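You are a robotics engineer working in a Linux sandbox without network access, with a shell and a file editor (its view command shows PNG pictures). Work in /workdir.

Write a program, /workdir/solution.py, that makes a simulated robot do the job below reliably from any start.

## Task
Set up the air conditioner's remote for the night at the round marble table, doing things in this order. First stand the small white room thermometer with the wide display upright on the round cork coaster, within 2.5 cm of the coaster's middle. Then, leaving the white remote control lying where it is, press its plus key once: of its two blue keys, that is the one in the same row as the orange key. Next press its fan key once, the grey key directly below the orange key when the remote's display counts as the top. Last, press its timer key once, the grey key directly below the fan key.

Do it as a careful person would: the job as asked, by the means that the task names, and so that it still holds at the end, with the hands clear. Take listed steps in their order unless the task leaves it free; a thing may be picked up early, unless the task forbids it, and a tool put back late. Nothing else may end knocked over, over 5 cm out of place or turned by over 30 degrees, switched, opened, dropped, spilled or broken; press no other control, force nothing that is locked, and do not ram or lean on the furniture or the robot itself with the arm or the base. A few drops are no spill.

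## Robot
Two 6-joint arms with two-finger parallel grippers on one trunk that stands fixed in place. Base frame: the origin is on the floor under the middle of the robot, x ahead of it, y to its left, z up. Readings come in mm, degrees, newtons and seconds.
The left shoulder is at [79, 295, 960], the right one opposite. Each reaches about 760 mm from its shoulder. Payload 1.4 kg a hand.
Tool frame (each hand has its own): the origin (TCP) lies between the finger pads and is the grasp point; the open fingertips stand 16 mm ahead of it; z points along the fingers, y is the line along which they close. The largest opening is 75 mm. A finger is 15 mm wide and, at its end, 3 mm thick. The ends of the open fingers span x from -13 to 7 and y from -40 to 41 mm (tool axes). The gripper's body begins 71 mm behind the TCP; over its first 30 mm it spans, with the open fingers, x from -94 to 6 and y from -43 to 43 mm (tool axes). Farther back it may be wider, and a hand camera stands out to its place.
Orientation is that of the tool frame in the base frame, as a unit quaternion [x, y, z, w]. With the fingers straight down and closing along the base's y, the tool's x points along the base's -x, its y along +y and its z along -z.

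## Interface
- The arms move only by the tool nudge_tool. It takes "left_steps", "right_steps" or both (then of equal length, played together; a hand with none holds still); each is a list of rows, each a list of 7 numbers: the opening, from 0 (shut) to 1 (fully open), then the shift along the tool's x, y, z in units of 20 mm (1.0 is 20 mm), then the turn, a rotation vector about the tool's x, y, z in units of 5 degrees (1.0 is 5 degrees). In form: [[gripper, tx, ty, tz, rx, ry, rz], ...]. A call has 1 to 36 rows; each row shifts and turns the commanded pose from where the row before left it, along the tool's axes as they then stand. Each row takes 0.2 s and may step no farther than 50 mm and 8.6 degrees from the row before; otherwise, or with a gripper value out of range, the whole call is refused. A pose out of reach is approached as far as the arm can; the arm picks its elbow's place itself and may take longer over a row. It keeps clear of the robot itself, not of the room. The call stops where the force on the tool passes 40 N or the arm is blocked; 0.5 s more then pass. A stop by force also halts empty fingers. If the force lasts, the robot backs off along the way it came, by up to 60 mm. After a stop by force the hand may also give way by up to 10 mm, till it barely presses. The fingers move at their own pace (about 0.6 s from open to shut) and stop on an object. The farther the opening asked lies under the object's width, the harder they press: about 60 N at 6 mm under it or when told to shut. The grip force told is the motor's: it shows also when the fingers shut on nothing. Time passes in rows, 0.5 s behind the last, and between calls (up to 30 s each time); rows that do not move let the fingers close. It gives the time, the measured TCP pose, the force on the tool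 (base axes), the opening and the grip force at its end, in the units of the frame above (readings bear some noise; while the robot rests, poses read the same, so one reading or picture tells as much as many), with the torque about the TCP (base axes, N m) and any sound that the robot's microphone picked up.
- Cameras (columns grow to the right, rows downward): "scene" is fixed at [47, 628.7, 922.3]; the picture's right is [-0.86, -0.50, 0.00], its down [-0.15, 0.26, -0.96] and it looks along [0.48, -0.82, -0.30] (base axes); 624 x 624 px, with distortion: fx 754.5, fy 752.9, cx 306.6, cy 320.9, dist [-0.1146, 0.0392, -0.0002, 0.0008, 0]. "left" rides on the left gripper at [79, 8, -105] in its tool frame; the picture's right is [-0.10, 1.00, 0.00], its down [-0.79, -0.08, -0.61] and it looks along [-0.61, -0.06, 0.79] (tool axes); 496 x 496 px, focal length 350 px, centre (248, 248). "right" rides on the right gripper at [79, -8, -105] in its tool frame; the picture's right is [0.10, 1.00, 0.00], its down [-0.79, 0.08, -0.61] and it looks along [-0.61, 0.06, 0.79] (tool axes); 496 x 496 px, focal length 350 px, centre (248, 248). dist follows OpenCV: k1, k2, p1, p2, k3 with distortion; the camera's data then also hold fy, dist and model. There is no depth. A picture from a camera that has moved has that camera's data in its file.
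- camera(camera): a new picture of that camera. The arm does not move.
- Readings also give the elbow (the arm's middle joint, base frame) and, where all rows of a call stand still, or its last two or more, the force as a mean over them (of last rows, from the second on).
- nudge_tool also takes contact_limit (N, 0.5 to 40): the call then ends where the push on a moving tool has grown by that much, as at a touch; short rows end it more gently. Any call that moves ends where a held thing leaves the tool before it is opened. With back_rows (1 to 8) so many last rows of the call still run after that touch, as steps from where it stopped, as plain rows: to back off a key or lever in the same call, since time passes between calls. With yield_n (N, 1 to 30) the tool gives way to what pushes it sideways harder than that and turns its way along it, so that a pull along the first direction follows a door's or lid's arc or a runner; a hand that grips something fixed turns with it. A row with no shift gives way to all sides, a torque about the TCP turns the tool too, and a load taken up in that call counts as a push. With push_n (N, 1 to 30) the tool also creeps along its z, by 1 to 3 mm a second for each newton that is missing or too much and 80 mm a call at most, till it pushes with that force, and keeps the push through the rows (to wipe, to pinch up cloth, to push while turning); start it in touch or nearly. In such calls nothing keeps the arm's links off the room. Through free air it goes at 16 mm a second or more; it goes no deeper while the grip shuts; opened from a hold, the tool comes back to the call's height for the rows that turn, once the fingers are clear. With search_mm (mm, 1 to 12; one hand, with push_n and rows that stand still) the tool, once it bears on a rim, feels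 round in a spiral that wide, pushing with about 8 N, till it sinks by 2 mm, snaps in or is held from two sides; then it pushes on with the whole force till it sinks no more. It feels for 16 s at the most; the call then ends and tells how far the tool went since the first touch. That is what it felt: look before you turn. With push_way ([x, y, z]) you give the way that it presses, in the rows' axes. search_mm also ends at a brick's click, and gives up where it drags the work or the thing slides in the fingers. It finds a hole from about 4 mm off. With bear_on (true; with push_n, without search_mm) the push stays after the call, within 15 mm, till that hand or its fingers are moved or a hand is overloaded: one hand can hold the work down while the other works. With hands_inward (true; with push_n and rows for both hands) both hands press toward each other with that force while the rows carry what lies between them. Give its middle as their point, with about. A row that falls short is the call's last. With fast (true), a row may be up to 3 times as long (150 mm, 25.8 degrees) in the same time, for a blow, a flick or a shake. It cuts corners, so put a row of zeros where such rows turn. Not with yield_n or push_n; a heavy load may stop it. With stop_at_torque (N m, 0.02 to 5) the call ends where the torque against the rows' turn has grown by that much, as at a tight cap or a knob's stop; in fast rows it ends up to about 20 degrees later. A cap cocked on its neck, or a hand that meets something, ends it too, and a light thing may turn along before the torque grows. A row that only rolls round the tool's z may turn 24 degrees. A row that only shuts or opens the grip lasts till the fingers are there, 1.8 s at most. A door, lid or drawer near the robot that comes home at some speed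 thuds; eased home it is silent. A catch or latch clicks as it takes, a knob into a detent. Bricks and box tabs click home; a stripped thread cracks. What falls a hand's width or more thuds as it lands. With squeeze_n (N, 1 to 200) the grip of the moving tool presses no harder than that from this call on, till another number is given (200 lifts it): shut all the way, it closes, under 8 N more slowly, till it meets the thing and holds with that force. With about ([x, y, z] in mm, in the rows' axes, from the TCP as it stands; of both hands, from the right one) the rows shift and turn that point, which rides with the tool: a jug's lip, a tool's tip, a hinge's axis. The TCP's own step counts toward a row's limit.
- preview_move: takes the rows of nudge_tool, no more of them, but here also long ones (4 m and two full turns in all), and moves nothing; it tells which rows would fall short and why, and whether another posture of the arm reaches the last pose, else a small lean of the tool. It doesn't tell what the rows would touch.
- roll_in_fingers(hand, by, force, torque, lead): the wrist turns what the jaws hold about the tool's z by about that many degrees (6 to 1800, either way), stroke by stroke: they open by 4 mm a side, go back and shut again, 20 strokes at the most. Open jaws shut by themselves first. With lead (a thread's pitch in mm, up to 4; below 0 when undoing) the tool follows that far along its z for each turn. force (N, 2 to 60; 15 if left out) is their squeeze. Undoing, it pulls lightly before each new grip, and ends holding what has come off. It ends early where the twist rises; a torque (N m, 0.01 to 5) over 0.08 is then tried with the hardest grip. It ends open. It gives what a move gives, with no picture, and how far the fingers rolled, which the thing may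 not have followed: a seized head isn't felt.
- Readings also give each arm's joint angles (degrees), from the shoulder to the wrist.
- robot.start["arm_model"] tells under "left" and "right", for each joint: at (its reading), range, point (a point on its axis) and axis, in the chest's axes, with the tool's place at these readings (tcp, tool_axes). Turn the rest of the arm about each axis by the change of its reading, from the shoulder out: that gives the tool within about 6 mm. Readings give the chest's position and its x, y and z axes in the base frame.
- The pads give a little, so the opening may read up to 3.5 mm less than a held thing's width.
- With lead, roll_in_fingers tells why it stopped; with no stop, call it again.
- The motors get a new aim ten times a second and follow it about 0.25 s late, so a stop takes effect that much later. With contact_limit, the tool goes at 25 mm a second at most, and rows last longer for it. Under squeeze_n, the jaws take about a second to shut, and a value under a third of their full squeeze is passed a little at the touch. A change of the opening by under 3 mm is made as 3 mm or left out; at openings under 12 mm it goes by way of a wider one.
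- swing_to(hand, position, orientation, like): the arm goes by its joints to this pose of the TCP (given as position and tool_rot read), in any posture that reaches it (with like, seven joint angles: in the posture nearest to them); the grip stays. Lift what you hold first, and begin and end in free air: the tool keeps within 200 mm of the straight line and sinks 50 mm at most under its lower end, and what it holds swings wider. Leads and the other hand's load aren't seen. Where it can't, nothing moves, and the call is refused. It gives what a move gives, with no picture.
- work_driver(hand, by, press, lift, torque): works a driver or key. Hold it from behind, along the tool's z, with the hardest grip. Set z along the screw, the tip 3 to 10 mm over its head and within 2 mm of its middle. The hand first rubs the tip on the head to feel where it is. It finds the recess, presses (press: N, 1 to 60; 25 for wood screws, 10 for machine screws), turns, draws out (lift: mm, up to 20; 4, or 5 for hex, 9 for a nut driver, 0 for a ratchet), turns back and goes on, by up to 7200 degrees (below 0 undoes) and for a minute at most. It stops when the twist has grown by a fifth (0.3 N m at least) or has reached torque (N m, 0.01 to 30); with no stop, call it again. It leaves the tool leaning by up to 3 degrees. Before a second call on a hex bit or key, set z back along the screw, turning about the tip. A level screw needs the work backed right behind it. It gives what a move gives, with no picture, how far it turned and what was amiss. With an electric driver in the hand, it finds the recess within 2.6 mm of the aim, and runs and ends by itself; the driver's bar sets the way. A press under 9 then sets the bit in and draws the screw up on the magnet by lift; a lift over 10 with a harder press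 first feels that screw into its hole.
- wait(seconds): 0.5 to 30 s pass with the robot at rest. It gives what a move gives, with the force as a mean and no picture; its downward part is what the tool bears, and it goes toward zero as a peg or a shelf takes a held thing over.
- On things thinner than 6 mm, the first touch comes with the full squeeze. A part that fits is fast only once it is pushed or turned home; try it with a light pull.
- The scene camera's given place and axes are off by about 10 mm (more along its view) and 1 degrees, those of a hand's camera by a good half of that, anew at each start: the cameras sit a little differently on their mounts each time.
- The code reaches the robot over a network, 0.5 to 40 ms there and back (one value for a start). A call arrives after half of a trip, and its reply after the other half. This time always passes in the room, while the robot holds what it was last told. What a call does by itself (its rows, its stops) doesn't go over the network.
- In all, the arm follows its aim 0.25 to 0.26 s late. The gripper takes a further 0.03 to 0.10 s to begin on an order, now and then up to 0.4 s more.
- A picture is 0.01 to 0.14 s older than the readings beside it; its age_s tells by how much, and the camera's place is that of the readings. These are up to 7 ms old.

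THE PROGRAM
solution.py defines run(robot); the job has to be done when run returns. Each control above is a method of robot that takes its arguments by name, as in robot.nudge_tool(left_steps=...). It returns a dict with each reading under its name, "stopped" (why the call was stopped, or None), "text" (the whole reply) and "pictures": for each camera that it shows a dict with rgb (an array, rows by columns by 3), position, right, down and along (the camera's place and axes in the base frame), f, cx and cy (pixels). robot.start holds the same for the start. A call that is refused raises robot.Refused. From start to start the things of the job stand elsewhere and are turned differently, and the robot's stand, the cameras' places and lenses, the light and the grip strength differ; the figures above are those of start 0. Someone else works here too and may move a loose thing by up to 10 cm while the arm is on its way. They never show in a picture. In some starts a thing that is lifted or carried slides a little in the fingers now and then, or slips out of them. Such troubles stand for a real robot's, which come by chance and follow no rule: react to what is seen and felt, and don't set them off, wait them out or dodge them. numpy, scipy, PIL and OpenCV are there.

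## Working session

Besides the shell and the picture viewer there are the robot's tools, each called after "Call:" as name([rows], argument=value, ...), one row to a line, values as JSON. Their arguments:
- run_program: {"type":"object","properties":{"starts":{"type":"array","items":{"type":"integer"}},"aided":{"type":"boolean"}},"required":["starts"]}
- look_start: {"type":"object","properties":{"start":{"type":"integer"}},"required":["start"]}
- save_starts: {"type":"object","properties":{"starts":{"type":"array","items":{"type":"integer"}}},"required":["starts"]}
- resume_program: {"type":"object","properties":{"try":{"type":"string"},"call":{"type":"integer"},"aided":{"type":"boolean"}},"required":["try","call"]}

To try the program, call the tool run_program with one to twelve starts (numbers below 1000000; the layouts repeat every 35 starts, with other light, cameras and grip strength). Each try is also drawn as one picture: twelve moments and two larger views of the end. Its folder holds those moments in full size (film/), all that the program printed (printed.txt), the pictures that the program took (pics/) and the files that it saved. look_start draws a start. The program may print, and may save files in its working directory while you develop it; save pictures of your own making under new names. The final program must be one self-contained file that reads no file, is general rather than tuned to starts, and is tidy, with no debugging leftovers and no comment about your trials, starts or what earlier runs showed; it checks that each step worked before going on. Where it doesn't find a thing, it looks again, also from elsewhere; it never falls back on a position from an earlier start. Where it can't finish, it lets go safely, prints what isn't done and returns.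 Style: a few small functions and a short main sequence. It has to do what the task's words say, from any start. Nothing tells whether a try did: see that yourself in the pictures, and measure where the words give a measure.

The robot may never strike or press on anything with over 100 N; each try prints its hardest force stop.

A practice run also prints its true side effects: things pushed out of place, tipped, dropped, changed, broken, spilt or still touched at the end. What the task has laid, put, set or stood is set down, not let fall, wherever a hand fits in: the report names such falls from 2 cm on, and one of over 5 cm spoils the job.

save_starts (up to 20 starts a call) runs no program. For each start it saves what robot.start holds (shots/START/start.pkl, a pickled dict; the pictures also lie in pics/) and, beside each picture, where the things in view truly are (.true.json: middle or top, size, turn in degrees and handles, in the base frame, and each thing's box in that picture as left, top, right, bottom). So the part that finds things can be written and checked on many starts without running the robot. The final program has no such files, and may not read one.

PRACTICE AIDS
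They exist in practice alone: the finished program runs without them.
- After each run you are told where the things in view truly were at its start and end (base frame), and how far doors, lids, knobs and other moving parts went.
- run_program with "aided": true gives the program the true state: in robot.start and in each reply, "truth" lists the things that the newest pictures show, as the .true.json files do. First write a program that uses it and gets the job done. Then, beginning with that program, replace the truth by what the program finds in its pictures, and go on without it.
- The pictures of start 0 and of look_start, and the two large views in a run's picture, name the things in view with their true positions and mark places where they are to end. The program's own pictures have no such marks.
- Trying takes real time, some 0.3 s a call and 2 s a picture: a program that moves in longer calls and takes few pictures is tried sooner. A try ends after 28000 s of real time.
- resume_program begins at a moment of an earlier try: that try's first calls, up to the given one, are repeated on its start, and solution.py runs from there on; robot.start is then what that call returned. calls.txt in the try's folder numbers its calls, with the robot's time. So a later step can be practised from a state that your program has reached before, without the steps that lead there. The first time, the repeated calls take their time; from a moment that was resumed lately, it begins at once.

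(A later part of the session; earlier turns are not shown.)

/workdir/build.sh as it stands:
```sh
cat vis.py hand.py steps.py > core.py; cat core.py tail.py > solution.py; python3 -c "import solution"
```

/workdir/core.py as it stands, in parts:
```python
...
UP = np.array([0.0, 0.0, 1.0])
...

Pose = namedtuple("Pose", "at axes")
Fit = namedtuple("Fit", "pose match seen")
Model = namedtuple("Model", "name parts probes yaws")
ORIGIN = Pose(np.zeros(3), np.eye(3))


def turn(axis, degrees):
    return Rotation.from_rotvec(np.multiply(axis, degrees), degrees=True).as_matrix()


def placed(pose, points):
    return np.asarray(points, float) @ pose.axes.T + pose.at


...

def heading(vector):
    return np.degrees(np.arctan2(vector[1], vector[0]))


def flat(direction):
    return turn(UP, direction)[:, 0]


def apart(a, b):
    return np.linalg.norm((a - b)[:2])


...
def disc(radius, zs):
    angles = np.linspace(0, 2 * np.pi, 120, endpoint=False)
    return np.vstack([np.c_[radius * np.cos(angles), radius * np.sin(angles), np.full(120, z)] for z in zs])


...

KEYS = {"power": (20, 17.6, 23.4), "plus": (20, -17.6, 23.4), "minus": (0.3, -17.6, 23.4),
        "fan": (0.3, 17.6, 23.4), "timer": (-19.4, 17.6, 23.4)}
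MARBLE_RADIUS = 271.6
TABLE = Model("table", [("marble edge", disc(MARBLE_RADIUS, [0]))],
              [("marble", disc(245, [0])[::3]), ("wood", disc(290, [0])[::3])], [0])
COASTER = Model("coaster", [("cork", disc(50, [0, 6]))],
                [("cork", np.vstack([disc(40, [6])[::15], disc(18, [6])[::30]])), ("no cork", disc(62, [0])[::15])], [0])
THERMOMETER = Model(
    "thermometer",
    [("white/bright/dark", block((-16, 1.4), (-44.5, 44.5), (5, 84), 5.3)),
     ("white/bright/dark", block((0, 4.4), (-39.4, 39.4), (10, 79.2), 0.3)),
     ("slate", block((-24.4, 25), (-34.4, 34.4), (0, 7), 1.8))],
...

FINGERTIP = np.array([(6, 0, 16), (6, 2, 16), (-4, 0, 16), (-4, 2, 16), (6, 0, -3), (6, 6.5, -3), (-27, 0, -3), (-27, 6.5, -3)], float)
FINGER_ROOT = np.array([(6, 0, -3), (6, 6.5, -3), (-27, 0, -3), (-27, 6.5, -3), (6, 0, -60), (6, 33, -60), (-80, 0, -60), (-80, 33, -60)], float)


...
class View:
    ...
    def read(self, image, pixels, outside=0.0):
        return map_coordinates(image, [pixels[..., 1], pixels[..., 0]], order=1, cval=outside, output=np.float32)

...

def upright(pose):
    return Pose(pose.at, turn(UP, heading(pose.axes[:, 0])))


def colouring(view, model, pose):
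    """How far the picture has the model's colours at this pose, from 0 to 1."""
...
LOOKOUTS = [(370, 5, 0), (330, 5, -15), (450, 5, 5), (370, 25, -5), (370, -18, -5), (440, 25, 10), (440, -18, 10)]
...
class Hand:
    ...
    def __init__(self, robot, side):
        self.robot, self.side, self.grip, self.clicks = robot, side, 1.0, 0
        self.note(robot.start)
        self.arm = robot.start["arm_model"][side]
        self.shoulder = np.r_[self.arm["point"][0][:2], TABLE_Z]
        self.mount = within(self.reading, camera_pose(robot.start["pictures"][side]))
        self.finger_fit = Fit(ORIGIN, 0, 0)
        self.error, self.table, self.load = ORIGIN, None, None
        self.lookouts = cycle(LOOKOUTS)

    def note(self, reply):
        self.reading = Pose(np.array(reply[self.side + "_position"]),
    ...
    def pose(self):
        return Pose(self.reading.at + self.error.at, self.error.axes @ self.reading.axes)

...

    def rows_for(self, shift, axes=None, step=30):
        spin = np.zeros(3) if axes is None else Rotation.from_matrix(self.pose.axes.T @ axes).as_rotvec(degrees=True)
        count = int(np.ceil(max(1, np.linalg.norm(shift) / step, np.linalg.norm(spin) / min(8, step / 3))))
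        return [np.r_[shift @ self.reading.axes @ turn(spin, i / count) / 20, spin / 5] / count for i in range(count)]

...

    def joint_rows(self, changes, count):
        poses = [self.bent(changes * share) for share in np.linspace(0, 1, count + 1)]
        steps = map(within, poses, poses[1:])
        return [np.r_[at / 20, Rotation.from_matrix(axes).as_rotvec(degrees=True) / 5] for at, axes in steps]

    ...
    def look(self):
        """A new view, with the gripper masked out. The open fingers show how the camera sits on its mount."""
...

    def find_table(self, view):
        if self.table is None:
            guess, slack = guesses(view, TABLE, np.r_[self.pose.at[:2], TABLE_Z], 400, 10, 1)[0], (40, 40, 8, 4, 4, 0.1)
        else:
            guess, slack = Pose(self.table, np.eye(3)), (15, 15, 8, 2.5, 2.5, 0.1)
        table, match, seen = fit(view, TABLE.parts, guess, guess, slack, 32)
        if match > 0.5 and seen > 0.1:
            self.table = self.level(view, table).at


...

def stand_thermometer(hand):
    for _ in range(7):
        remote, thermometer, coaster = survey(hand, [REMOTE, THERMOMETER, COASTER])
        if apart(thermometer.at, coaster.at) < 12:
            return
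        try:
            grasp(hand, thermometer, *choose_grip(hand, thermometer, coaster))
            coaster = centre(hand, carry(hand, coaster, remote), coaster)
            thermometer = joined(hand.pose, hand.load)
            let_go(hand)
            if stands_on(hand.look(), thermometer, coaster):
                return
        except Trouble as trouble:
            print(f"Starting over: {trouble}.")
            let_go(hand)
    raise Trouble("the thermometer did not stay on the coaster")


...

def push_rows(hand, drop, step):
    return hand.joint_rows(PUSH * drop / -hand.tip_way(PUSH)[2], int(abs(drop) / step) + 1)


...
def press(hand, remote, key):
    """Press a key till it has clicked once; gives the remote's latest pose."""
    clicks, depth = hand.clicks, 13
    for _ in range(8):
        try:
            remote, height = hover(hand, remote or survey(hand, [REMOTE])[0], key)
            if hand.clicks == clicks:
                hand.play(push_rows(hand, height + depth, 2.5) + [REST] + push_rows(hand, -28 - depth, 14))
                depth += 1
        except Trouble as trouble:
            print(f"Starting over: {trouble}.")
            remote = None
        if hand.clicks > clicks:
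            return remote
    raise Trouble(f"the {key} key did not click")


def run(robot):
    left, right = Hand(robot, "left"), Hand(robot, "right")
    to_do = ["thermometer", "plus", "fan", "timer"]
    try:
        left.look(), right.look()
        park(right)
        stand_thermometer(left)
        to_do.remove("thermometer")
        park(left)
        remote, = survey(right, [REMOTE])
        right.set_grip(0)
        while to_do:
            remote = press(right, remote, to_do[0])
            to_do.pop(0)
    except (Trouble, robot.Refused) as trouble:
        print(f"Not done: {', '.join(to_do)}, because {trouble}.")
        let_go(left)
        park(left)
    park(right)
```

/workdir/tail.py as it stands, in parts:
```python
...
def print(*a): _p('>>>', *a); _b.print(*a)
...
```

Call:
run_program(starts=[94,70,76,50,73,56], aided=true)

```text
start 94: the program ran to its end; ended at 1968 s after 1285 calls; force stops 0; side effects: none; picture: runs/025_start94/film.png
truly, at the start (base frame, mm): room thermometer middle [448.0, 153.0, 592.0], turned -90.0 degrees; coaster top [628.0, 160.0, 556.0], turned 129.0 degrees; white remote plus key middle [518.0, -29.0, 573.0], slid to -0.0 (shut 0.0, open 1.0); white remote fan key middle [496.0, 5.0, 573.0], slid to -0.0 (shut 0.0, open 1.0); white remote timer key middle [477.0, 4.0, 573.0], slid to -0.0 (shut 0.0, open 1.0); white remote turbo key middle [478.0, -14.0, 573.0], slid to -0.0 (shut 0.0, open 1.0); white remote power key middle [516.0, 6.0, 573.0], slid to -0.0 (shut 0.0, open 1.0); white remote battery lid middle [448.0, -16.0, 552.0], slid to 0.0 (shut 0.0, open 54.0); white remote swing key middle [497.0, -13.0, 573.0], slid to -0.0 (shut 0.0, open 1.0); white remote light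 key middle [479.0, -32.0, 573.0], slid to -0.0 (shut 0.0, open 1.0); white remote mode key middle [517.0, -11.0, 573.0], slid to -0.0 (shut 0.0, open 1.0); white remote control middle [497.0, -13.0, 561.0], turned -86.0 degrees; white remote minus key middle [498.0, -30.0, 573.0], slid to -0.0 (shut 0.0, open 1.0); coaster middle [628.0, 160.0, 553.0], turned 129.0 degrees; round marble table middle [545.0, 18.0, 275.0], turned -90.0 degrees
truly, at the end (base frame, mm): room thermometer middle [448.0, 153.0, 592.0], turned -90.0 degrees; coaster top [628.0, 160.0, 556.0], turned 129.0 degrees; white remote plus key middle [519.0, -29.0, 573.0], slid to -0.0 (shut 0.0, open 1.0); white remote fan key middle [496.0, 4.0, 573.0], slid to -0.0 (shut 0.0, open 1.0); white remote timer key middle [477.0, 3.0, 573.0], slid to -0.0 (shut 0.0, open 1.0); white remote turbo key middle [479.0, -15.0, 573.0], slid to -0.0 (shut 0.0, open 1.0); white remote swing key middle [498.0, -13.0, 573.0], slid to -0.0 (shut 0.0, open 1.0); white remote power key middle [516.0, 6.0, 573.0], slid to -0.0 (shut 0.0, open 1.0); white remote light key middle [480.0, -32.0, 573.0], slid to -0.0 (shut 0.0, open 1.0); white remote control middle [498.0, -13.0, 561.0], turned -85.0 degrees; white remote minus key middle [499.0, -31.0, 573.0], slid to -0.0 (shut 0.0, open 1.0); white remote mode key middle [518.0, -12.0, 573.0], slid to -0.0 (shut 0.0, open 1.0); white remote battery lid middle [449.0, -17.0, 552.0], slid to 0.0 (shut 0.0, open 54.0); round marble table middle [545.0, 18.0, 275.0], turned -90.0 degrees; coaster middle [628.0, 160.0, 553.0], turned 129.0 degrees; remote stand middle [724.0, -62.0, 600.0], turned -90.0 degrees
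truly, parts that move: white remote plus key slides from 0 (shut) to 1 (open) mm: -0 at the start, -0 to -0 on the way, -0 at the end; white remote fan key slides from 0 (shut) to 1 (open) mm: -0 at the start, -0 to -0 on the way, -0 at the end; white remote timer key slides from 0 (shut) to 1 (open) mm: -0 at the start, -0 to -0 on the way, -0 at the end; white remote turbo key slides from 0 (shut) to 1 (open) mm: -0 at the start, -0 to -0 on the way, -0 at the end; white remote power key slides from 0 (shut) to 1 (open) mm: -0 at the start, -0 to -0 on the way, -0 at the end; white remote battery lid slides from 0 (shut) to 54 (open) mm: 0 at the start, 0 to 0 on the way, 0 at the end; white remote swing key slides from 0 (shut) to 1 (open) mm: -0 at the start, -0 to -0 on the way, -0 at the end; white remote light key slides from 0 (shut) to 1 (open) mm: -0 at the start, -0 to -0 on the way, -0 at the end
heard  looks 0

start 70: the program ran to its end; ended at 1939 s after 1282 calls; force stops 0; side effects: none; picture: runs/025_start70/film.png
truly, at the start (base frame, mm): room thermometer middle [434.0, 161.0, 592.0], turned -90.0 degrees; coaster top [630.0, 81.0, 556.0], turned -135.0 degrees; white remote plus key middle [518.0, -79.0, 573.0], slid to -0.0 (shut 0.0, open 1.0); white remote fan key middle [496.0, -45.0, 573.0], slid to -0.0 (shut 0.0, open 1.0); white remote timer key middle [477.0, -46.0, 573.0], slid to -0.0 (shut 0.0, open 1.0); white remote light key middle [479.0, -82.0, 573.0], slid to -0.0 (shut 0.0, open 1.0); white remote minus key middle [498.0, -80.0, 573.0], slid to -0.0 (shut 0.0, open 1.0); white remote turbo key middle [478.0, -64.0, 573.0], slid to -0.0 (shut 0.0, open 1.0); white remote swing key middle [497.0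, -63.0, 573.0], slid to -0.0 (shut 0.0, open 1.0); white remote mode key middle [517.0, -61.0, 573.0], slid to -0.0 (shut 0.0, open 1.0); white remote control middle [497.0, -63.0, 561.0], turned -86.0 degrees; white remote power key middle [516.0, -44.0, 573.0], slid to -0.0 (shut 0.0, open 1.0); coaster middle [630.0, 81.0, 553.0], turned -135.0 degrees; round marble table middle [544.0, -32.0, 275.0], turned -90.0 degrees; remote stand middle [724.0, -112.0, 600.0], turned -90.0 degrees
truly, at the end (base frame, mm): room thermometer middle [434.0, 161.0, 592.0], turned -90.0 degrees; coaster top [630.0, 81.0, 556.0], turned -135.0 degrees; white remote plus key middle [529.0, -74.0, 573.0], slid to -0.0 (shut 0.0, open 1.0); white remote fan key middle [506.0, -41.0, 573.0], slid to -0.0 (shut 0.0, open 1.0); white remote timer key middle [487.0, -42.0, 573.0], slid to -0.0 (shut 0.0, open 1.0); white remote turbo key middle [489.0, -60.0, 573.0], slid to -0.0 (shut 0.0, open 1.0); white remote swing key middle [507.0, -58.0, 573.0], slid to -0.0 (shut 0.0, open 1.0); white remote power key middle [526.0, -39.0, 573.0], slid to -0.0 (shut 0.0, open 1.0); white remote light key middle [490.0, -77.0, 573.0], slid to -0.0 (shut 0.0, open 1.0); white remote control middle [508.0, -58.0, 561.0], turned -86.0 degrees; white remote mode key middle [527.0, -57.0, 573.0], slid to -0.0 (shut 0.0, open 1.0); white remote minus key middle [509.0, -76.0, 573.0], slid to -0.0 (shut 0.0, open 1.0); round marble table middle [545.0, -32.0, 275.0], turned -90.0 degrees; coaster middle [630.0, 81.0, 553.0], turned -135.0 degrees; remote stand middle [724.0, -112.0, 600.0], turned -90.0 degrees
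truly, parts that move: white remote plus key slides from 0 (shut) to 1 (open) mm: -0 at the start, -0 to -0 on the way, -0 at the end; white remote fan key slides from 0 (shut) to 1 (open) mm: -0 at the start, -0 to -0 on the way, -0 at the end; white remote timer key slides from 0 (shut) to 1 (open) mm: -0 at the start, -0 to -0 on the way, -0 at the end; white remote light key slides from 0 (shut) to 1 (open) mm: -0 at the start, -0 to -0 on the way, -0 at the end; white remote minus key slides from 0 (shut) to 1 (open) mm: -0 at the start, -0 to -0 on the way, -0 at the end; white remote turbo key slides from 0 (shut) to 1 (open) mm: -0 at the start, -0 to -0 on the way, -0 at the end; white remote swing key slides from 0 (shut) to 1 (open) mm: -0 at the start, -0 to -0 on the way, -0 at the end; white remote mode key slides from 0 (shut) to 1 (open) mm: -0 at the start, -0 to -0 on the way, -0 at the end
heard  looks 0

start 76: the program ran to its end; ended at 1943 s after 1289 calls; force stops 0; side effects: white remote was pushed out of place; white remote cell2 was pushed out of place; white remote cell1 was pushed out of place; picture: runs/025_start76/film.png
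truly, at the start (base frame, mm): room thermometer middle [366.0, 103.0, 592.0], turned -90.0 degrees; coaster top [478.0, 38.0, 556.0], turned 82.0 degrees; white remote plus key middle [418.0, -129.0, 573.0], slid to -0.0 (shut 0.0, open 1.0); white remote fan key middle [396.0, -95.0, 573.0], slid to -0.0 (shut 0.0, open 1.0); white remote timer key middle [377.0, -96.0, 573.0], slid to -0.0 (shut 0.0, open 1.0); white remote minus key middle [398.0, -130.0, 573.0], slid to -0.0 (shut 0.0, open 1.0); white remote light key middle [379.0, -131.0, 573.0], slid to -0.0 (shut 0.0, open 1.0); white remote mode key middle [417.0, -111.0, 573.0], slid to -0.0 (shut 0.0, open 1.0); white remote swing key middle [397.0, -113.0, 573.0], slid to -0.0 (shut 0.0, open 1.0); white remote turbo key middle [378.0, -114.0, 573.0], slid to -0.0 (shut 0.0, open 1.0); coaster middle [478.0, 38.0, 553.0], turned 82.0 degrees; white remote power key middle [416.0, -94.0, 573.0], slid to -0.0 (shut 0.0, open 1.0); white remote control middle [397.0, -113.0, 561.0], turned -86.0 degrees; remote stand middle [624.0, -162.0, 600.0], turned -90.0 degrees; round marble table middle [444.0, -82.0, 275.0], turned -90.0 degrees
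truly, at the end (base frame, mm): room thermometer middle [366.0, 103.0, 592.0], turned -90.0 degrees; coaster top [478.0, 38.0, 556.0], turned 82.0 degrees; white remote plus key middle [477.0, -100.0, 573.0], slid to -0.0 (shut 0.0, open 1.0); white remote fan key middle [454.0, -67.0, 573.0], slid to -0.0 (shut 0.0, open 1.0); white remote timer key middle [435.0, -68.0, 573.0], slid to -0.0 (shut 0.0, open 1.0); white remote turbo key middle [437.0, -85.0, 573.0], slid to -0.0 (shut 0.0, open 1.0); white remote swing key middle [455.0, -84.0, 573.0], slid to -0.0 (shut 0.0, open 1.0); white remote power key middle [474.0, -65.0, 573.0], slid to -0.0 (shut 0.0, open 1.0); white remote mode key middle [475.0, -83.0, 573.0], slid to -0.0 (shut 0.0, open 1.0); white remote control middle [456.0, -84.0, 561.0], turned -86.0 degrees; white remote light key middle [438.0, -103.0, 573.0], slid to -0.0 (shut 0.0, open 1.0); white remote minus key middle [457.0, -102.0, 573.0], slid to -0.0 (shut 0.0, open 1.0); coaster middle [478.0, 38.0, 553.0], turned 82.0 degrees; round marble table middle [444.0, -82.0, 275.0], turned -90.0 degrees; remote stand middle [624.0, -162.0, 600.0], turned -90.0 degrees
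truly, parts that move: white remote plus key slides from 0 (shut) to 1 (open) mm: -0 at the start, -0 to -0 on the way, -0 at the end; white remote fan key slides from 0 (shut) to 1 (open) mm: -0 at the start, -0 to -0 on the way, -0 at the end; white remote timer key slides from 0 (shut) to 1 (open) mm: -0 at the start, -0 to -0 on the way, -0 at the end; white remote minus key slides from 0 (shut) to 1 (open) mm: -0 at the start, -0 to -0 on the way, -0 at the end; white remote light key slides from 0 (shut) to 1 (open) mm: -0 at the start, -0 to -0 on the way, -0 at the end; white remote mode key slides from 0 (shut) to 1 (open) mm: -0 at the start, -0 to -0 on the way, -0 at the end; white remote swing key slides from 0 (shut) to 1 (open) mm: -0 at the start, -0 to -0 on the way, -0 at the end; white remote turbo key slides from 0 (shut) to 1 (open) mm: -0 at the start, -0 to -0 on the way, -0 at the end
heard  looks 0

start 50: the program ran to its end; ended at 1943 s after 1280 calls; force stops 0; side effects: none; picture: runs/025_start50/film.png
truly, at the start (base frame, mm): room thermometer middle [339.0, 38.0, 592.0], turned -90.0 degrees; coaster top [546.0, 80.0, 556.0], turned 31.0 degrees; white remote plus key middle [418.0, -79.0, 573.0], slid to -0.0 (shut 0.0, open 1.0); white remote fan key middle [396.0, -45.0, 573.0], slid to -0.0 (shut 0.0, open 1.0); white remote timer key middle [377.0, -46.0, 573.0], slid to -0.0 (shut 0.0, open 1.0); white remote minus key middle [398.0, -80.0, 573.0], slid to -0.0 (shut 0.0, open 1.0); white remote light key middle [379.0, -81.0, 573.0], slid to -0.0 (shut 0.0, open 1.0); white remote mode key middle [417.0, -61.0, 573.0], slid to -0.0 (shut 0.0, open 1.0); white remote swing key middle [397.0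, -63.0, 573.0], slid to -0.0 (shut 0.0, open 1.0); white remote turbo key middle [378.0, -64.0, 573.0], slid to -0.0 (shut 0.0, open 1.0); white remote power key middle [416.0, -44.0, 573.0], slid to -0.0 (shut 0.0, open 1.0); white remote control middle [397.0, -63.0, 561.0], turned -86.0 degrees; coaster middle [546.0, 80.0, 553.0], turned 31.0 degrees; remote stand middle [625.0, -112.0, 600.0], turned -90.0 degrees; round marble table middle [445.0, -32.0, 275.0], turned -90.0 degrees
truly, at the end (base frame, mm): room thermometer middle [339.0, 38.0, 592.0], turned -90.0 degrees; coaster top [546.0, 80.0, 556.0], turned 31.0 degrees; white remote plus key middle [412.0, -83.0, 573.0], slid to -0.0 (shut 0.0, open 1.0); white remote fan key middle [390.0, -50.0, 573.0], slid to -0.0 (shut 0.0, open 1.0); white remote timer key middle [371.0, -51.0, 573.0], slid to -0.0 (shut 0.0, open 1.0); white remote swing key middle [391.0, -67.0, 573.0], slid to -0.0 (shut 0.0, open 1.0); white remote power key middle [410.0, -48.0, 573.0], slid to -0.0 (shut 0.0, open 1.0); white remote turbo key middle [372.0, -69.0, 573.0], slid to -0.0 (shut 0.0, open 1.0); white remote mode key middle [411.0, -66.0, 573.0], slid to -0.0 (shut 0.0, open 1.0); white remote control middle [392.0, -67.0, 561.0], turned -86.0 degrees; white remote minus key middle [392.0, -85.0, 573.0], slid to -0.0 (shut 0.0, open 1.0); white remote light key middle [373.0, -86.0, 573.0], slid to -0.0 (shut 0.0, open 1.0); round marble table middle [445.0, -31.0, 275.0], turned -90.0 degrees; coaster middle [546.0, 80.0, 553.0], turned 31.0 degrees; remote stand middle [625.0, -112.0, 600.0], turned -90.0 degrees
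truly, parts that move: white remote plus key slides from 0 (shut) to 1 (open) mm: -0 at the start, -0 to -0 on the way, -0 at the end; white remote fan key slides from 0 (shut) to 1 (open) mm: -0 at the start, -0 to -0 on the way, -0 at the end; white remote timer key slides from 0 (shut) to 1 (open) mm: -0 at the start, -0 to -0 on the way, -0 at the end; white remote minus key slides from 0 (shut) to 1 (open) mm: -0 at the start, -0 to -0 on the way, -0 at the end; white remote light key slides from 0 (shut) to 1 (open) mm: -0 at the start, -0 to -0 on the way, -0 at the end; white remote mode key slides from 0 (shut) to 1 (open) mm: -0 at the start, -0 to -0 on the way, -0 at the end; white remote swing key slides from 0 (shut) to 1 (open) mm: -0 at the start, -0 to -0 on the way, -0 at the end; white remote turbo key slides from 0 (shut) to 1 (open) mm: -0 at the start, -0 to -0 on the way, -0 at the end
heard  looks 0

start 73: the program ran to its end; ended at 1929 s after 1276 calls; force stops 0; side effects: white remote cell2 was pushed out of place; white remote was pushed out of place; white remote cell1 was pushed out of place; picture: runs/025_start73/film.png
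truly, at the start (base frame, mm): room thermometer middle [344.0, 61.0, 592.0], turned -90.0 degrees; coaster top [671.0, 94.0, 556.0], turned 96.0 degrees; white remote plus key middle [468.0, -79.0, 573.0], slid to -0.0 (shut 0.0, open 1.0); white remote fan key middle [446.0, -45.0, 573.0], slid to -0.0 (shut 0.0, open 1.0); white remote timer key middle [427.0, -46.0, 573.0], slid to -0.0 (shut 0.0, open 1.0); white remote light key middle [429.0, -82.0, 573.0], slid to -0.0 (shut 0.0, open 1.0); white remote turbo key middle [428.0, -64.0, 573.0], slid to -0.0 (shut 0.0, open 1.0); white remote minus key middle [448.0, -80.0, 573.0], slid to -0.0 (shut 0.0, open 1.0); white remote swing key middle [447.0, -63.0, 573.0], slid to -0.0 (shut 0.0, open 1.0); white remote mode key middle [467.0, -61.0, 573.0], slid to -0.0 (shut 0.0, open 1.0); white remote control middle [447.0, -63.0, 561.0], turned -86.0 degrees; white remote power key middle [466.0, -44.0, 573.0], slid to -0.0 (shut 0.0, open 1.0); round marble table middle [494.0, -32.0, 275.0], turned -90.0 degrees; remote stand middle [674.0, -112.0, 600.0], turned -90.0 degrees; coaster middle [671.0, 94.0, 553.0], turned 96.0 degrees
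truly, at the end (base frame, mm): room thermometer middle [344.0, 61.0, 592.0], turned -90.0 degrees; coaster top [671.0, 94.0, 556.0], turned 96.0 degrees; white remote plus key middle [524.0, -51.0, 573.0], slid to -0.0 (shut 0.0, open 1.0); white remote fan key middle [502.0, -18.0, 573.0], slid to -0.0 (shut 0.0, open 1.0); white remote timer key middle [483.0, -19.0, 573.0], slid to -0.0 (shut 0.0, open 1.0); white remote turbo key middle [484.0, -37.0, 573.0], slid to -0.0 (shut 0.0, open 1.0); white remote swing key middle [503.0, -35.0, 573.0], slid to -0.0 (shut 0.0, open 1.0); white remote power key middle [522.0, -16.0, 573.0], slid to -0.0 (shut 0.0, open 1.0); white remote light key middle [485.0, -54.0, 573.0], slid to -0.0 (shut 0.0, open 1.0); white remote control middle [503.0, -35.0, 561.0], turned -86.0 degrees; white remote mode key middle [523.0, -34.0, 573.0], slid to -0.0 (shut 0.0, open 1.0); white remote minus key middle [504.0, -53.0, 573.0], slid to -0.0 (shut 0.0, open 1.0); round marble table middle [495.0, -32.0, 275.0], turned -90.0 degrees; remote stand middle [674.0, -112.0, 600.0], turned -90.0 degrees; coaster middle [671.0, 94.0, 553.0], turned 96.0 degrees
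truly, parts that move: white remote plus key slides from 0 (shut) to 1 (open) mm: -0 at the start, -0 to -0 on the way, -0 at the end; white remote fan key slides from 0 (shut) to 1 (open) mm: -0 at the start, -0 to -0 on the way, -0 at the end; white remote timer key slides from 0 (shut) to 1 (open) mm: -0 at the start, -0 to -0 on the way, -0 at the end; white remote light key slides from 0 (shut) to 1 (open) mm: -0 at the start, -0 to -0 on the way, -0 at the end; white remote turbo key slides from 0 (shut) to 1 (open) mm: -0 at the start, -0 to -0 on the way, -0 at the end; white remote minus key slides from 0 (shut) to 1 (open) mm: -0 at the start, -0 to -0 on the way, -0 at the end; white remote swing key slides from 0 (shut) to 1 (open) mm: -0 at the start, -0 to -0 on the way, -0 at the end; white remote mode key slides from 0 (shut) to 1 (open) mm: -0 at the start, -0 to -0 on the way, -0 at the end
heard  looks 0

start 56: the program ran to its end; ended at 1948 s after 1288 calls; force stops 0; side effects: none; picture: runs/025_start56/film.png
truly, at the start (base frame, mm): room thermometer middle [398.0, 179.0, 592.0], turned -90.0 degrees; coaster top [572.0, 120.0, 556.0], turned -3.0 degrees; white remote plus key middle [468.0, -29.0, 573.0], slid to -0.0 (shut 0.0, open 1.0); white remote fan key middle [446.0, 5.0, 573.0], slid to -0.0 (shut 0.0, open 1.0); white remote timer key middle [427.0, 4.0, 573.0], slid to -0.0 (shut 0.0, open 1.0); white remote light key middle [429.0, -32.0, 573.0], slid to -0.0 (shut 0.0, open 1.0); white remote minus key middle [448.0, -30.0, 573.0], slid to -0.0 (shut 0.0, open 1.0); white remote turbo key middle [428.0, -14.0, 573.0], slid to -0.0 (shut 0.0, open 1.0); white remote swing key middle [447.0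, -13.0, 573.0], slid to -0.0 (shut 0.0, open 1.0); white remote mode key middle [467.0, -11.0, 573.0], slid to -0.0 (shut 0.0, open 1.0); white remote control middle [447.0, -13.0, 561.0], turned -86.0 degrees; white remote power key middle [466.0, 6.0, 573.0], slid to -0.0 (shut 0.0, open 1.0); round marble table middle [495.0, 18.0, 275.0], turned -90.0 degrees; remote stand middle [674.0, -62.0, 600.0], turned -90.0 degrees; coaster middle [572.0, 120.0, 553.0], turned -3.0 degrees
truly, at the end (base frame, mm): room thermometer middle [398.0, 179.0, 592.0], turned -90.0 degrees; coaster top [572.0, 120.0, 556.0], turned -3.0 degrees; white remote plus key middle [505.0, -5.0, 573.0], slid to -0.0 (shut 0.0, open 1.0); white remote fan key middle [483.0, 29.0, 573.0], slid to -0.0 (shut 0.0, open 1.0); white remote timer key middle [464.0, 28.0, 573.0], slid to -0.0 (shut 0.0, open 1.0); white remote turbo key middle [465.0, 11.0, 573.0], slid to -0.0 (shut 0.0, open 1.0); white remote swing key middle [484.0, 12.0, 573.0], slid to -0.0 (shut 0.0, open 1.0); white remote power key middle [503.0, 30.0, 573.0], slid to -0.0 (shut 0.0, open 1.0); white remote light key middle [466.0, -7.0, 573.0], slid to -0.0 (shut 0.0, open 1.0); white remote control middle [484.0, 12.0, 561.0], turned -87.0 degrees; white remote mode key middle [504.0, 13.0, 573.0], slid to -0.0 (shut 0.0, open 1.0); white remote minus key middle [485.0, -6.0, 573.0], slid to -0.0 (shut 0.0, open 1.0); white remote battery lid middle [435.0, 9.0, 552.0], slid to 0.0 (shut 0.0, open 54.0); round marble table middle [495.0, 18.0, 275.0], turned -90.0 degrees; coaster middle [572.0, 120.0, 553.0], turned -3.0 degrees; remote stand middle [674.0, -62.0, 600.0], turned -90.0 degrees
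truly, parts that move: white remote plus key slides from 0 (shut) to 1 (open) mm: -0 at the start, -0 to -0 on the way, -0 at the end; white remote fan key slides from 0 (shut) to 1 (open) mm: -0 at the start, -0 to -0 on the way, -0 at the end; white remote timer key slides from 0 (shut) to 1 (open) mm: -0 at the start, -0 to -0 on the way, -0 at the end; white remote light key slides from 0 (shut) to 1 (open) mm: -0 at the start, -0 to -0 on the way, -0 at the end; white remote minus key slides from 0 (shut) to 1 (open) mm: -0 at the start, -0 to -0 on the way, -0 at the end; white remote turbo key slides from 0 (shut) to 1 (open) mm: -0 at the start, -0 to -0 on the way, -0 at the end; white remote swing key slides from 0 (shut) to 1 (open) mm: -0 at the start, -0 to -0 on the way, -0 at the end; white remote mode key slides from 0 (shut) to 1 (open) mm: -0 at the start, -0 to -0 on the way, -0 at the end
heard  looks 0
```

```bash
cd /workdir && python3 st2.py 025; python3 st3.py 025 | tail -12
```

```text
025_start50 {1: 180} early 0 {} el 104 rx [397, 396, 395, 394, 394, 393]
025_start56 {1: 177, 0: 3} early 0 {} el 83 rx [442, 450, 453, 460, 465, 473]
025_start70 {1: 179, 2: 1} early 0 {} el 81 rx [494, 497, 498, 500, 502, 504]
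025_start73 {1: 179, 2: 1} early 0 {} el 87 rx [445, 457, 467, 476, 485, 494]
025_start76 {1: 180} early 0 {} el 103 rx [396, 406, 415, 427, 435, 445]
025_start94 {1: 178, 2: 2} early 0 {} el 74 rx [495, 496, 496, 496, 497, 497]
1080 multi 4 none 3
lean       [26.01]  0/0 [29.38]  1/0 [33.65]  1/0 [36.23]  1/3 [38.50]  1/0 [42.68]
true_lean  [19.82]  0/0 [24.34]  1/0 [27.22]  1/0 [29.37]  2/1 [31.43]  0/2 [35.75]
w          [0.05]  0/1 [0.11]  1/0 [0.17]  1/0 [0.23]  1/1 [0.29]  1/1 [0.35]
e          [0.03]  0/0 [0.08]  2/0 [0.12]  1/0 [0.17]  1/1 [0.22]  0/2 [0.27]
speed      [2.00]  0/1 [2.21]  1/1 [2.40]  1/0 [2.59]  0/0 [2.81]  2/1 [3.00]
depth      [12.00]  0/0 [12.41]  0/0 [12.77]  3/0 [13.19]  0/1 [13.57]  1/2 [14.00]
up         [11.00]  0/0 [12.13]  0/2 [13.36]  0/1 [14.65]  2/0 [15.80]  2/0 [17.00]
hold       [0.00]  0/0 [0.50]  4/3 [1.50]  0/0 [2.00]
el         [66.70]  3/0 [77.70]  0/0 [82.80]  1/1 [89.34]  0/2 [101.70]  0/0 [116.50]
back       [0.75]  1/0 [0.85]  1/0 [0.90]  1/2 [0.96]  1/1 [1.09]  0/0 [1.35]
height     [5.27]  3/0 [8.63]  1/1 [9.37]  0/0 [9.91]  0/0 [10.55]  0/2 [14.72]
mx         [-2.13]  0/0 [0.10]  2/0 [0.57]  0/1 [0.97]  0/0 [1.43]  2/2 [2.46]
my         [-2.32]  1/2 [-0.72]  3/1 [-0.26]  0/0 [0.12]  0/0 [0.67]  0/0 [2.27]
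{'plus': 2, 'fan': 1, 'timer': 1}
mx^2          -0.20 ±0.43 
my^2          -0.37 ±0.41 
tl*el          0.21 ±0.61 
tl*w          -0.21 ±0.50 
tl*e          -0.10 ±0.56 
w*e           -0.34 ±0.50 
tl*depth       0.14 ±0.56 
{'true_lean': np.float64(27.95), 'el': np.float64(88.5), 'w': np.float64(0.2), 'e': np.float64(0.15), 'speed': np.float64(2.5), 'depth': np.float64(12.99), 'up': np.float64(14.0), 'height': np.float64(9.6), 'mx': np.float64(0.73), 'my': np.float64(-0.04)} {'true_lean': np.float64(3.64), 'el': np.float64(11.96), 'w': np.float64(0.09), 'e': np.float64(0.07), 'speed': np.float64(0.29), 'depth': np.float64(0.57), 'up': np.float64(1.75), 'height': np.float64(1.25), 'mx': np.float64(0.8), 'my': np.float64(0.81)}
start70 plus 2 lean 37.0 true_lean 29.6 el 76.2 w 0.35 e 0.09 speed 2.5 depth 13.6 up 15.9 height 8.5 mx 0.3 my -0.5
start73 plus 2 lean 31.4 true_lean 24.7 el 89.1 w 0.26 e 0.12 speed 2.9 depth 12.9 up 15.2 height 9.2 mx 0.5 my -0.6
start94 fan 2 lean 39.3 true_lean 31.0 el 71.7 w 0.15 e 0.12 speed 2.3 depth 12.9 up 17.0 height 6.6 mx 1.5 my -0.5
start94 timer 2 lean 35.2 true_lean 28.0 el 73.5 w 0.18 e 0.19 speed 2.9 depth 12.8 up 15.2 height 8.5 mx 1.7 my -0.8
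/workdir/st3.py:11: RuntimeWarning: Mean of empty slice.
  print(run,'r %.0f'%g('r')[m].mean(),' '.join(f'[{a}] {int(y[m&(g("lean")>=a)&(g("lean")<a+4)].sum())}/{(m&(g("lean")>=a)&(g("lean")<a+4)).sum()} el{g("el")[m&(g("lean")>=a)&(g("lean")<a+4)].mean():.0f} tl{g("true_lean")[m&(g("lean")>=a)&(g("lean")<a+4)].mean():.0f}' for a in (24,28,32,36)))
numpy/_core/_methods.py:144: RuntimeWarning: invalid value encountered in scalar divide
  ret = ret.dtype.type(ret / rcount)
```

```bash
cd /workdir && cp vis.py vis_025.py; cp hand.py hand_025.py; cp steps.py steps_025.py; python3 - <<'E'
def sub(s,a,b):
    assert s.count(a)==1,(a,s.count(a)); return s.replace(a,b)
v=open('vis.py').read()
v='''"""Stand the thermometer on the coaster (left hand), then press plus, fan and timer on the remote (right hand).

Things are found by fitting their outlines to the hand cameras' pictures, and each approach is corrected by a
new picture at every stop. Lengths are in mm, angles in degrees.
"""
'''+v
v=sub(v,'''Pose = namedtuple("Pose", "at axes")
Fit = namedtuple("Fit", "pose match seen")
Model = namedtuple("Model", "name parts probes yaws")
''','''Pose = namedtuple("Pose", "at axes")
# match: share of the visible outline that lies on an edge; seen: share of the outline that is visible.
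Fit = namedtuple("Fit", "pose match seen")
# parts: convex bodies, each with the maps that show its edge; probes: points, with the material expected there.
Model = namedtuple("Model", "name parts probes yaws")
''')
v=sub(v,'''def placed(pose, points):
''','''def placed(pose, points):
    """Points given in a pose's own axes, as seen from outside it."""
''')
v=sub(v,'''def heading(vector):''','''def upright(pose):
    return Pose(pose.at, turn(UP, heading(pose.axes[:, 0])))


def heading(vector):''')
v=sub(v,'''def flat(direction):
''','''def flat(direction):
    """The level unit vector with this heading."""
''')
v=sub(v,'''def apart(a, b):
''','''def apart(a, b):
    """The distance between two points, seen from above."""
''')
v=sub(v,'''KEYS = {''','''# The keys' tops in the remote's own axes, with x toward its display.
KEYS = {''')
v=sub(v,'''COASTER = Model("coaster", [("cork", disc(50, [0, 6]))],
                [("cork", np.vstack([disc(40, [6])[::15], disc(18, [6])[::30]])), ("no cork", disc(62, [0])[::15])], [0])
''','''COASTER = Model(
    "coaster",
    [("cork", disc(50, [0, 6]))],
    [("cork", np.vstack([disc(40, [6])[::15], disc(18, [6])[::30]])), ("no cork", disc(62, [0])[::15])],
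    [0])
''')
v=sub(v,'''TABLE = Model("table", [("marble edge", disc(MARBLE_RADIUS, [0]))],
              [("marble", disc(245, [0])[::3]), ("wood", disc(290, [0])[::3])], [0])
''','''TABLE = Model(
    "table",
    [("marble edge", disc(MARBLE_RADIUS, [0]))],
    [("marble", disc(245, [0])[::3]), ("wood", disc(290, [0])[::3])],
    [0])
''')
v=sub(v,'''FINGERTIP = np.array([(6, 0, 16), (6, 2, 16), (-4, 0, 16), (-4, 2, 16), (6, 0, -3), (6, 6.5, -3), (-27, 0, -3), (-27, 6.5, -3)], float)
FINGER_ROOT = np.array([(6, 0, -3), (6, 6.5, -3), (-27, 0, -3), (-27, 6.5, -3), (6, 0, -60), (6, 33, -60), (-80, 0, -60), (-80, 33, -60)], float)
''','''FINGER_WAIST = list(product((6, -27), (0, 6.5), [-3]))
FINGERTIP = np.array([*product((6, -4), (0, 2), [16]), *FINGER_WAIST])
FINGER_ROOT = np.array([*FINGER_WAIST, *product((6, -80), (0, 33), [-60])])
''')
open('vis.py','w').write(v)
h=open('hand.py').read()
h=sub(h,'''def upright(pose):
    return Pose(pose.at, turn(UP, heading(pose.axes[:, 0])))


''','')
h=sub(h,'''        self.lookouts = cycle(LOOKOUTS)
''','''        self.lookouts = cycle(LOOKOUTS)
        self.look()
''')
h=sub(h,'''    def rows_for(self, shift, axes=None, step=30):
''','''    def rows_for(self, shift, axes=None, step=30):
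        """Rows that shift the tool in a straight line while turning it to these axes."""
''')
h=sub(h,'''    def joint_rows(self, changes, count):
''','''    def joint_rows(self, changes, count):
        """Rows that turn the joints evenly by these angles."""
''')
h=sub(h,'''    def find_table(self, view):
''','''    def find_table(self, view):
        """Find the marble's rim, which gives the table's middle and a level for the hand."""
''')
open('hand.py','w').write(h)
s=open('steps.py').read()
s=sub(s,'''        left.look(), right.look()
''','')
s=sub(s,"push_rows(hand, -28 - depth, 14)","push_rows(hand, -28 - depth, 12)")
s=sub(s,'''        if hand.clicks > clicks:
            return remote
''','''        if hand.clicks > clicks + 1:
            print(f"Not done as asked: the {key} key clicked {hand.clicks - clicks} times.")
        if hand.clicks > clicks:
            return remote
''')
s=sub(s,'''def stand_thermometer(hand):
''','''def stand_thermometer(hand):
    """Carry the thermometer over until it is seen standing free on the coaster."""
''')
s=sub(s,'''def push_rows(hand, drop, step):
''','''def push_rows(hand, drop, step):
    """Rows that lower the fingertip by so much, or raise it, along the path of a push."""
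''')
open('steps.py','w').write(s)
E
sh build.sh; awk 'length>120{print FILENAME": "FNR": "length}' core.py; wc -l core.py; python3 -m pyflakes core.py 2>&1 | head; python3 - <<'E'
import sys; sys.path.insert(0,'/workdir')
import core, numpy as np
print(core.FINGERTIP, core.FINGER_ROOT.dtype, core.FINGERTIP.dtype)
E
```

```text
core.py: 161: 121
core.py: 503: 122
695 core.py
python3.13: No module named pyflakes
[[  6.    0.   16. ]
 [  6.    2.   16. ]
 [ -4.    0.   16. ]
 [ -4.    2.   16. ]
 [  6.    0.   -3. ]
 [  6.    6.5  -3. ]
 [-27.    0.   -3. ]
 [-27.    6.5  -3. ]] float64 float64
```

Call:
run_program(starts=[105,106,107,108,109,110,111,112,113,114,115,116], aided=true)

```text
start 105: the program ran to its end; ended at 99 s after 87 calls; force stops 0; side effects: none; picture: runs/026_start105/film.png
truly, at the start (base frame, mm): room thermometer middle [434.0, 161.0, 592.0], turned -90.0 degrees; coaster top [630.0, 81.0, 556.0], turned -135.0 degrees; white remote plus key middle [518.0, -79.0, 573.0], slid to -0.0 (shut 0.0, open 1.0); white remote fan key middle [496.0, -45.0, 573.0], slid to -0.0 (shut 0.0, open 1.0); white remote timer key middle [477.0, -46.0, 573.0], slid to -0.0 (shut 0.0, open 1.0); white remote light key middle [479.0, -82.0, 573.0], slid to -0.0 (shut 0.0, open 1.0); white remote turbo key middle [478.0, -64.0, 573.0], slid to -0.0 (shut 0.0, open 1.0); white remote minus key middle [498.0, -80.0, 573.0], slid to -0.0 (shut 0.0, open 1.0); white remote swing key middle [497.0, -63.0, 573.0], slid to -0.0 (shut 0.0, open 1.0); white remote mode key middle [517.0, -61.0, 573.0], slid to -0.0 (shut 0.0, open 1.0); white remote power key middle [516.0, -44.0, 573.0], slid to -0.0 (shut 0.0, open 1.0); white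 remote control middle [497.0, -63.0, 561.0], turned -86.0 degrees; coaster middle [630.0, 81.0, 553.0], turned -135.0 degrees; round marble table middle [544.0, -32.0, 275.0], turned -90.0 degrees
truly, at the end (base frame, mm): room thermometer middle [631.0, 82.0, 598.0], turned -19.0 degrees; coaster top [630.0, 81.0, 556.0], turned -135.0 degrees; white remote plus key middle [518.0, -79.0, 573.0], slid to -0.0 (shut 0.0, open 1.0); white remote fan key middle [496.0, -45.0, 573.0], slid to -0.0 (shut 0.0, open 1.0); white remote timer key middle [477.0, -46.0, 573.0], slid to -0.0 (shut 0.0, open 1.0); white remote light key middle [479.0, -82.0, 573.0], slid to -0.0 (shut 0.0, open 1.0); white remote minus key middle [498.0, -80.0, 573.0], slid to -0.0 (shut 0.0, open 1.0); white remote turbo key middle [478.0, -64.0, 573.0], slid to -0.0 (shut 0.0, open 1.0); white remote swing key middle [497.0, -63.0, 573.0], slid to -0.0 (shut 0.0, open 1.0); white remote mode key middle [517.0, -61.0, 573.0], slid to -0.0 (shut 0.0, open 1.0); white remote control middle [497.0, -63.0, 561.0], turned -86.0 degrees; white remote power key middle [516.0, -44.0, 573.0], slid to -0.0 (shut 0.0, open 1.0); coaster middle [630.0, 81.0, 553.0], turned -135.0 degrees
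truly, parts that move: white remote plus key slides from 0 (shut) to 1 (open) mm: -0 at the start, -0 to -0 on the way, -0 at the end; white remote fan key slides from 0 (shut) to 1 (open) mm: -0 at the start, -0 to -0 on the way, -0 at the end; white remote timer key slides from 0 (shut) to 1 (open) mm: -0 at the start, -0 to -0 on the way, -0 at the end; white remote light key slides from 0 (shut) to 1 (open) mm: -0 at the start, -0 to -0 on the way, -0 at the end; white remote turbo key slides from 0 (shut) to 1 (open) mm: -0 at the start, -0 to -0 on the way, -0 at the end; white remote minus key slides from 0 (shut) to 1 (open) mm: -0 at the start, -0 to -0 on the way, -0 at the end; white remote swing key slides from 0 (shut) to 1 (open) mm: -0 at the start, -0 to -0 on the way, -0 at the end; white remote mode key slides from 0 (shut) to 1 (open) mm: -0 at the start, -0 to -0 on the way, -0 at the end
heard 1 1 1 looks 29

start 106: the program ran to its end; ended at 151 s after 126 calls; force stops 0; side effects: none; picture: runs/026_start106/film.png
truly, at the start (base frame, mm): room thermometer middle [406.0, -2.0, 592.0], turned -90.0 degrees; coaster top [601.0, 38.0, 556.0], turned -131.0 degrees; white remote plus key middle [418.0, -129.0, 573.0], slid to -0.0 (shut 0.0, open 1.0); white remote fan key middle [396.0, -95.0, 573.0], slid to -0.0 (shut 0.0, open 1.0); white remote timer key middle [377.0, -96.0, 573.0], slid to -0.0 (shut 0.0, open 1.0); white remote minus key middle [398.0, -130.0, 573.0], slid to -0.0 (shut 0.0, open 1.0); white remote light key middle [379.0, -131.0, 573.0], slid to -0.0 (shut 0.0, open 1.0); white remote mode key middle [417.0, -111.0, 573.0], slid to -0.0 (shut 0.0, open 1.0); white remote swing key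 middle [397.0, -113.0, 573.0], slid to -0.0 (shut 0.0, open 1.0); white remote turbo key middle [378.0, -114.0, 573.0], slid to -0.0 (shut 0.0, open 1.0); white remote power key middle [416.0, -94.0, 573.0], slid to -0.0 (shut 0.0, open 1.0); white remote control middle [397.0, -113.0, 561.0], turned -86.0 degrees; white remote battery lid middle [348.0, -116.0, 552.0], slid to 0.0 (shut 0.0, open 54.0); coaster middle [601.0, 38.0, 553.0], turned -131.0 degrees; remote stand middle [624.0, -162.0, 600.0], turned -90.0 degrees; round marble table middle [444.0, -82.0, 275.0], turned -90.0 degrees
truly, at the end (base frame, mm): room thermometer middle [604.0, 39.0, 598.0], turned -24.0 degrees; coaster top [601.0, 38.0, 556.0], turned -131.0 degrees; white remote plus key middle [418.0, -129.0, 573.0], slid to -0.0 (shut 0.0, open 1.0); white remote fan key middle [396.0, -95.0, 573.0], slid to -0.0 (shut 0.0, open 1.0); white remote timer key middle [377.0, -96.0, 573.0], slid to -0.0 (shut 0.0, open 1.0); white remote light key middle [379.0, -131.0, 573.0], slid to -0.0 (shut 0.0, open 1.0); white remote minus key middle [398.0, -130.0, 573.0], slid to -0.0 (shut 0.0, open 1.0); white remote turbo key middle [378.0, -114.0, 573.0], slid to -0.0 (shut 0.0, open 1.0); white remote swing key middle [397.0, -113.0, 573.0], slid to -0.0 (shut 0.0, open 1.0); white remote mode key middle [417.0, -111.0, 573.0], slid to -0.0 (shut 0.0, open 1.0); white remote control middle [397.0, -113.0, 561.0], turned -86.0 degrees; white remote power key middle [416.0, -94.0, 573.0], slid to -0.0 (shut 0.0, open 1.0); white remote battery lid middle [348.0, -116.0, 552.0], slid to 0.0 (shut 0.0, open 54.0); remote stand middle [624.0, -162.0, 600.0], turned -90.0 degrees; round marble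 table middle [444.0, -82.0, 275.0], turned -90.0 degrees; coaster middle [601.0, 38.0, 553.0], turned -131.0 degrees
truly, parts that move: white remote plus key slides from 0 (shut) to 1 (open) mm: -0 at the start, -0 to -0 on the way, -0 at the end; white remote fan key slides from 0 (shut) to 1 (open) mm: -0 at the start, -0 to -0 on the way, -0 at the end; white remote timer key slides from 0 (shut) to 1 (open) mm: -0 at the start, -0 to -0 on the way, -0 at the end; white remote minus key slides from 0 (shut) to 1 (open) mm: -0 at the start, -0 to -0 on the way, -0 at the end; white remote light key slides from 0 (shut) to 1 (open) mm: -0 at the start, -0 to -0 on the way, -0 at the end; white remote mode key slides from 0 (shut) to 1 (open) mm: -0 at the start, -0 to -0 on the way, -0 at the end; white remote swing key slides from 0 (shut) to 1 (open) mm: -0 at the start, -0 to -0 on the way, -0 at the end; white remote turbo key slides from 0 (shut) to 1 (open) mm: -0 at the start, -0 to -0 on the way, -0 at the end
Not done: plus, fan, timer, because the plus key did not click.
heard  looks 47

start 107: the program ran to its end; ended at 109 s after 91 calls; force stops 0; side effects: none; picture: runs/026_start107/film.png
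truly, at the start (base frame, mm): room thermometer middle [472.0, 125.0, 592.0], turned -90.0 degrees; coaster top [584.0, 81.0, 556.0], turned 165.0 degrees; white remote plus key middle [468.0, -79.0, 573.0], slid to -0.0 (shut 0.0, open 1.0); white remote fan key middle [446.0, -45.0, 573.0], slid to -0.0 (shut 0.0, open 1.0); white remote timer key middle [427.0, -46.0, 573.0], slid to -0.0 (shut 0.0, open 1.0); white remote light key middle [429.0, -82.0, 573.0], slid to -0.0 (shut 0.0, open 1.0); white remote minus key middle [448.0, -80.0, 573.0], slid to -0.0 (shut 0.0, open 1.0); white remote turbo key middle [428.0, -64.0, 573.0], slid to -0.0 (shut 0.0, open 1.0); white remote swing key middle [447.0, -63.0, 573.0], slid to -0.0 (shut 0.0, open 1.0); white remote mode key middle [467.0, -61.0, 573.0], slid to -0.0 (shut 0.0, open 1.0); white remote control middle [447.0, -63.0, 561.0], turned -86.0 degrees; white remote power key middle [466.0, -44.0, 573.0], slid to -0.0 (shut 0.0, open 1.0); remote stand middle [674.0, -112.0, 600.0], turned -90.0 degrees; coaster middle [584.0, 81.0, 553.0], turned 165.0 degrees; round marble table middle [494.0, -32.0, 275.0], turned -90.0 degrees
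truly, at the end (base frame, mm): room thermometer middle [588.0, 79.0, 598.0], turned -25.0 degrees; coaster top [584.0, 81.0, 556.0], turned 165.0 degrees; white remote plus key middle [468.0, -79.0, 573.0], slid to -0.0 (shut 0.0, open 1.0); white remote fan key middle [446.0, -45.0, 573.0], slid to -0.0 (shut 0.0, open 1.0); white remote timer key middle [427.0, -47.0, 573.0], slid to -0.0 (shut 0.0, open 1.0); white remote light key middle [429.0, -82.0, 573.0], slid to -0.0 (shut 0.0, open 1.0); white remote minus key middle [448.0, -80.0, 573.0], slid to -0.0 (shut 0.0, open 1.0); white remote turbo key middle [428.0, -64.0, 573.0], slid to -0.0 (shut 0.0, open 1.0); white remote swing key middle [447.0, -63.0, 573.0], slid to -0.0 (shut 0.0, open 1.0); white remote mode key middle [467.0, -61.0, 573.0], slid to -0.0 (shut 0.0, open 1.0); white remote control middle [447.0, -63.0, 561.0], turned -86.0 degrees; white remote power key middle [466.0, -44.0, 573.0], slid to -0.0 (shut 0.0, open 1.0); coaster middle [584.0, 81.0, 553.0], turned 165.0 degrees; remote stand middle [674.0, -112.0, 600.0], turned -90.0 degrees
truly, parts that move: white remote plus key slides from 0 (shut) to 1 (open) mm: -0 at the start, -0 to -0 on the way, -0 at the end; white remote fan key slides from 0 (shut) to 1 (open) mm: -0 at the start, -0 to -0 on the way, -0 at the end; white remote timer key slides from 0 (shut) to 1 (open) mm: -0 at the start, -0 to -0 on the way, -0 at the end; white remote light key slides from 0 (shut) to 1 (open) mm: -0 at the start, -0 to -0 on the way, -0 at the end; white remote minus key slides from 0 (shut) to 1 (open) mm: -0 at the start, -0 to -0 on the way, -0 at the end; white remote turbo key slides from 0 (shut) to 1 (open) mm: -0 at the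 start, -0 to -0 on the way, -0 at the end; white remote swing key slides from 0 (shut) to 1 (open) mm: -0 at the start, -0 to -0 on the way, -0 at the end; white remote mode key slides from 0 (shut) to 1 (open) mm: -0 at the start, -0 to -0 on the way, -0 at the end
Starting over: the thermometer is no longer where it was.
heard 1 1 1 looks 33

start 108: the program ran to its end; ended at 94 s after 79 calls; force stops 0; side effects: none; picture: runs/026_start108/film.png
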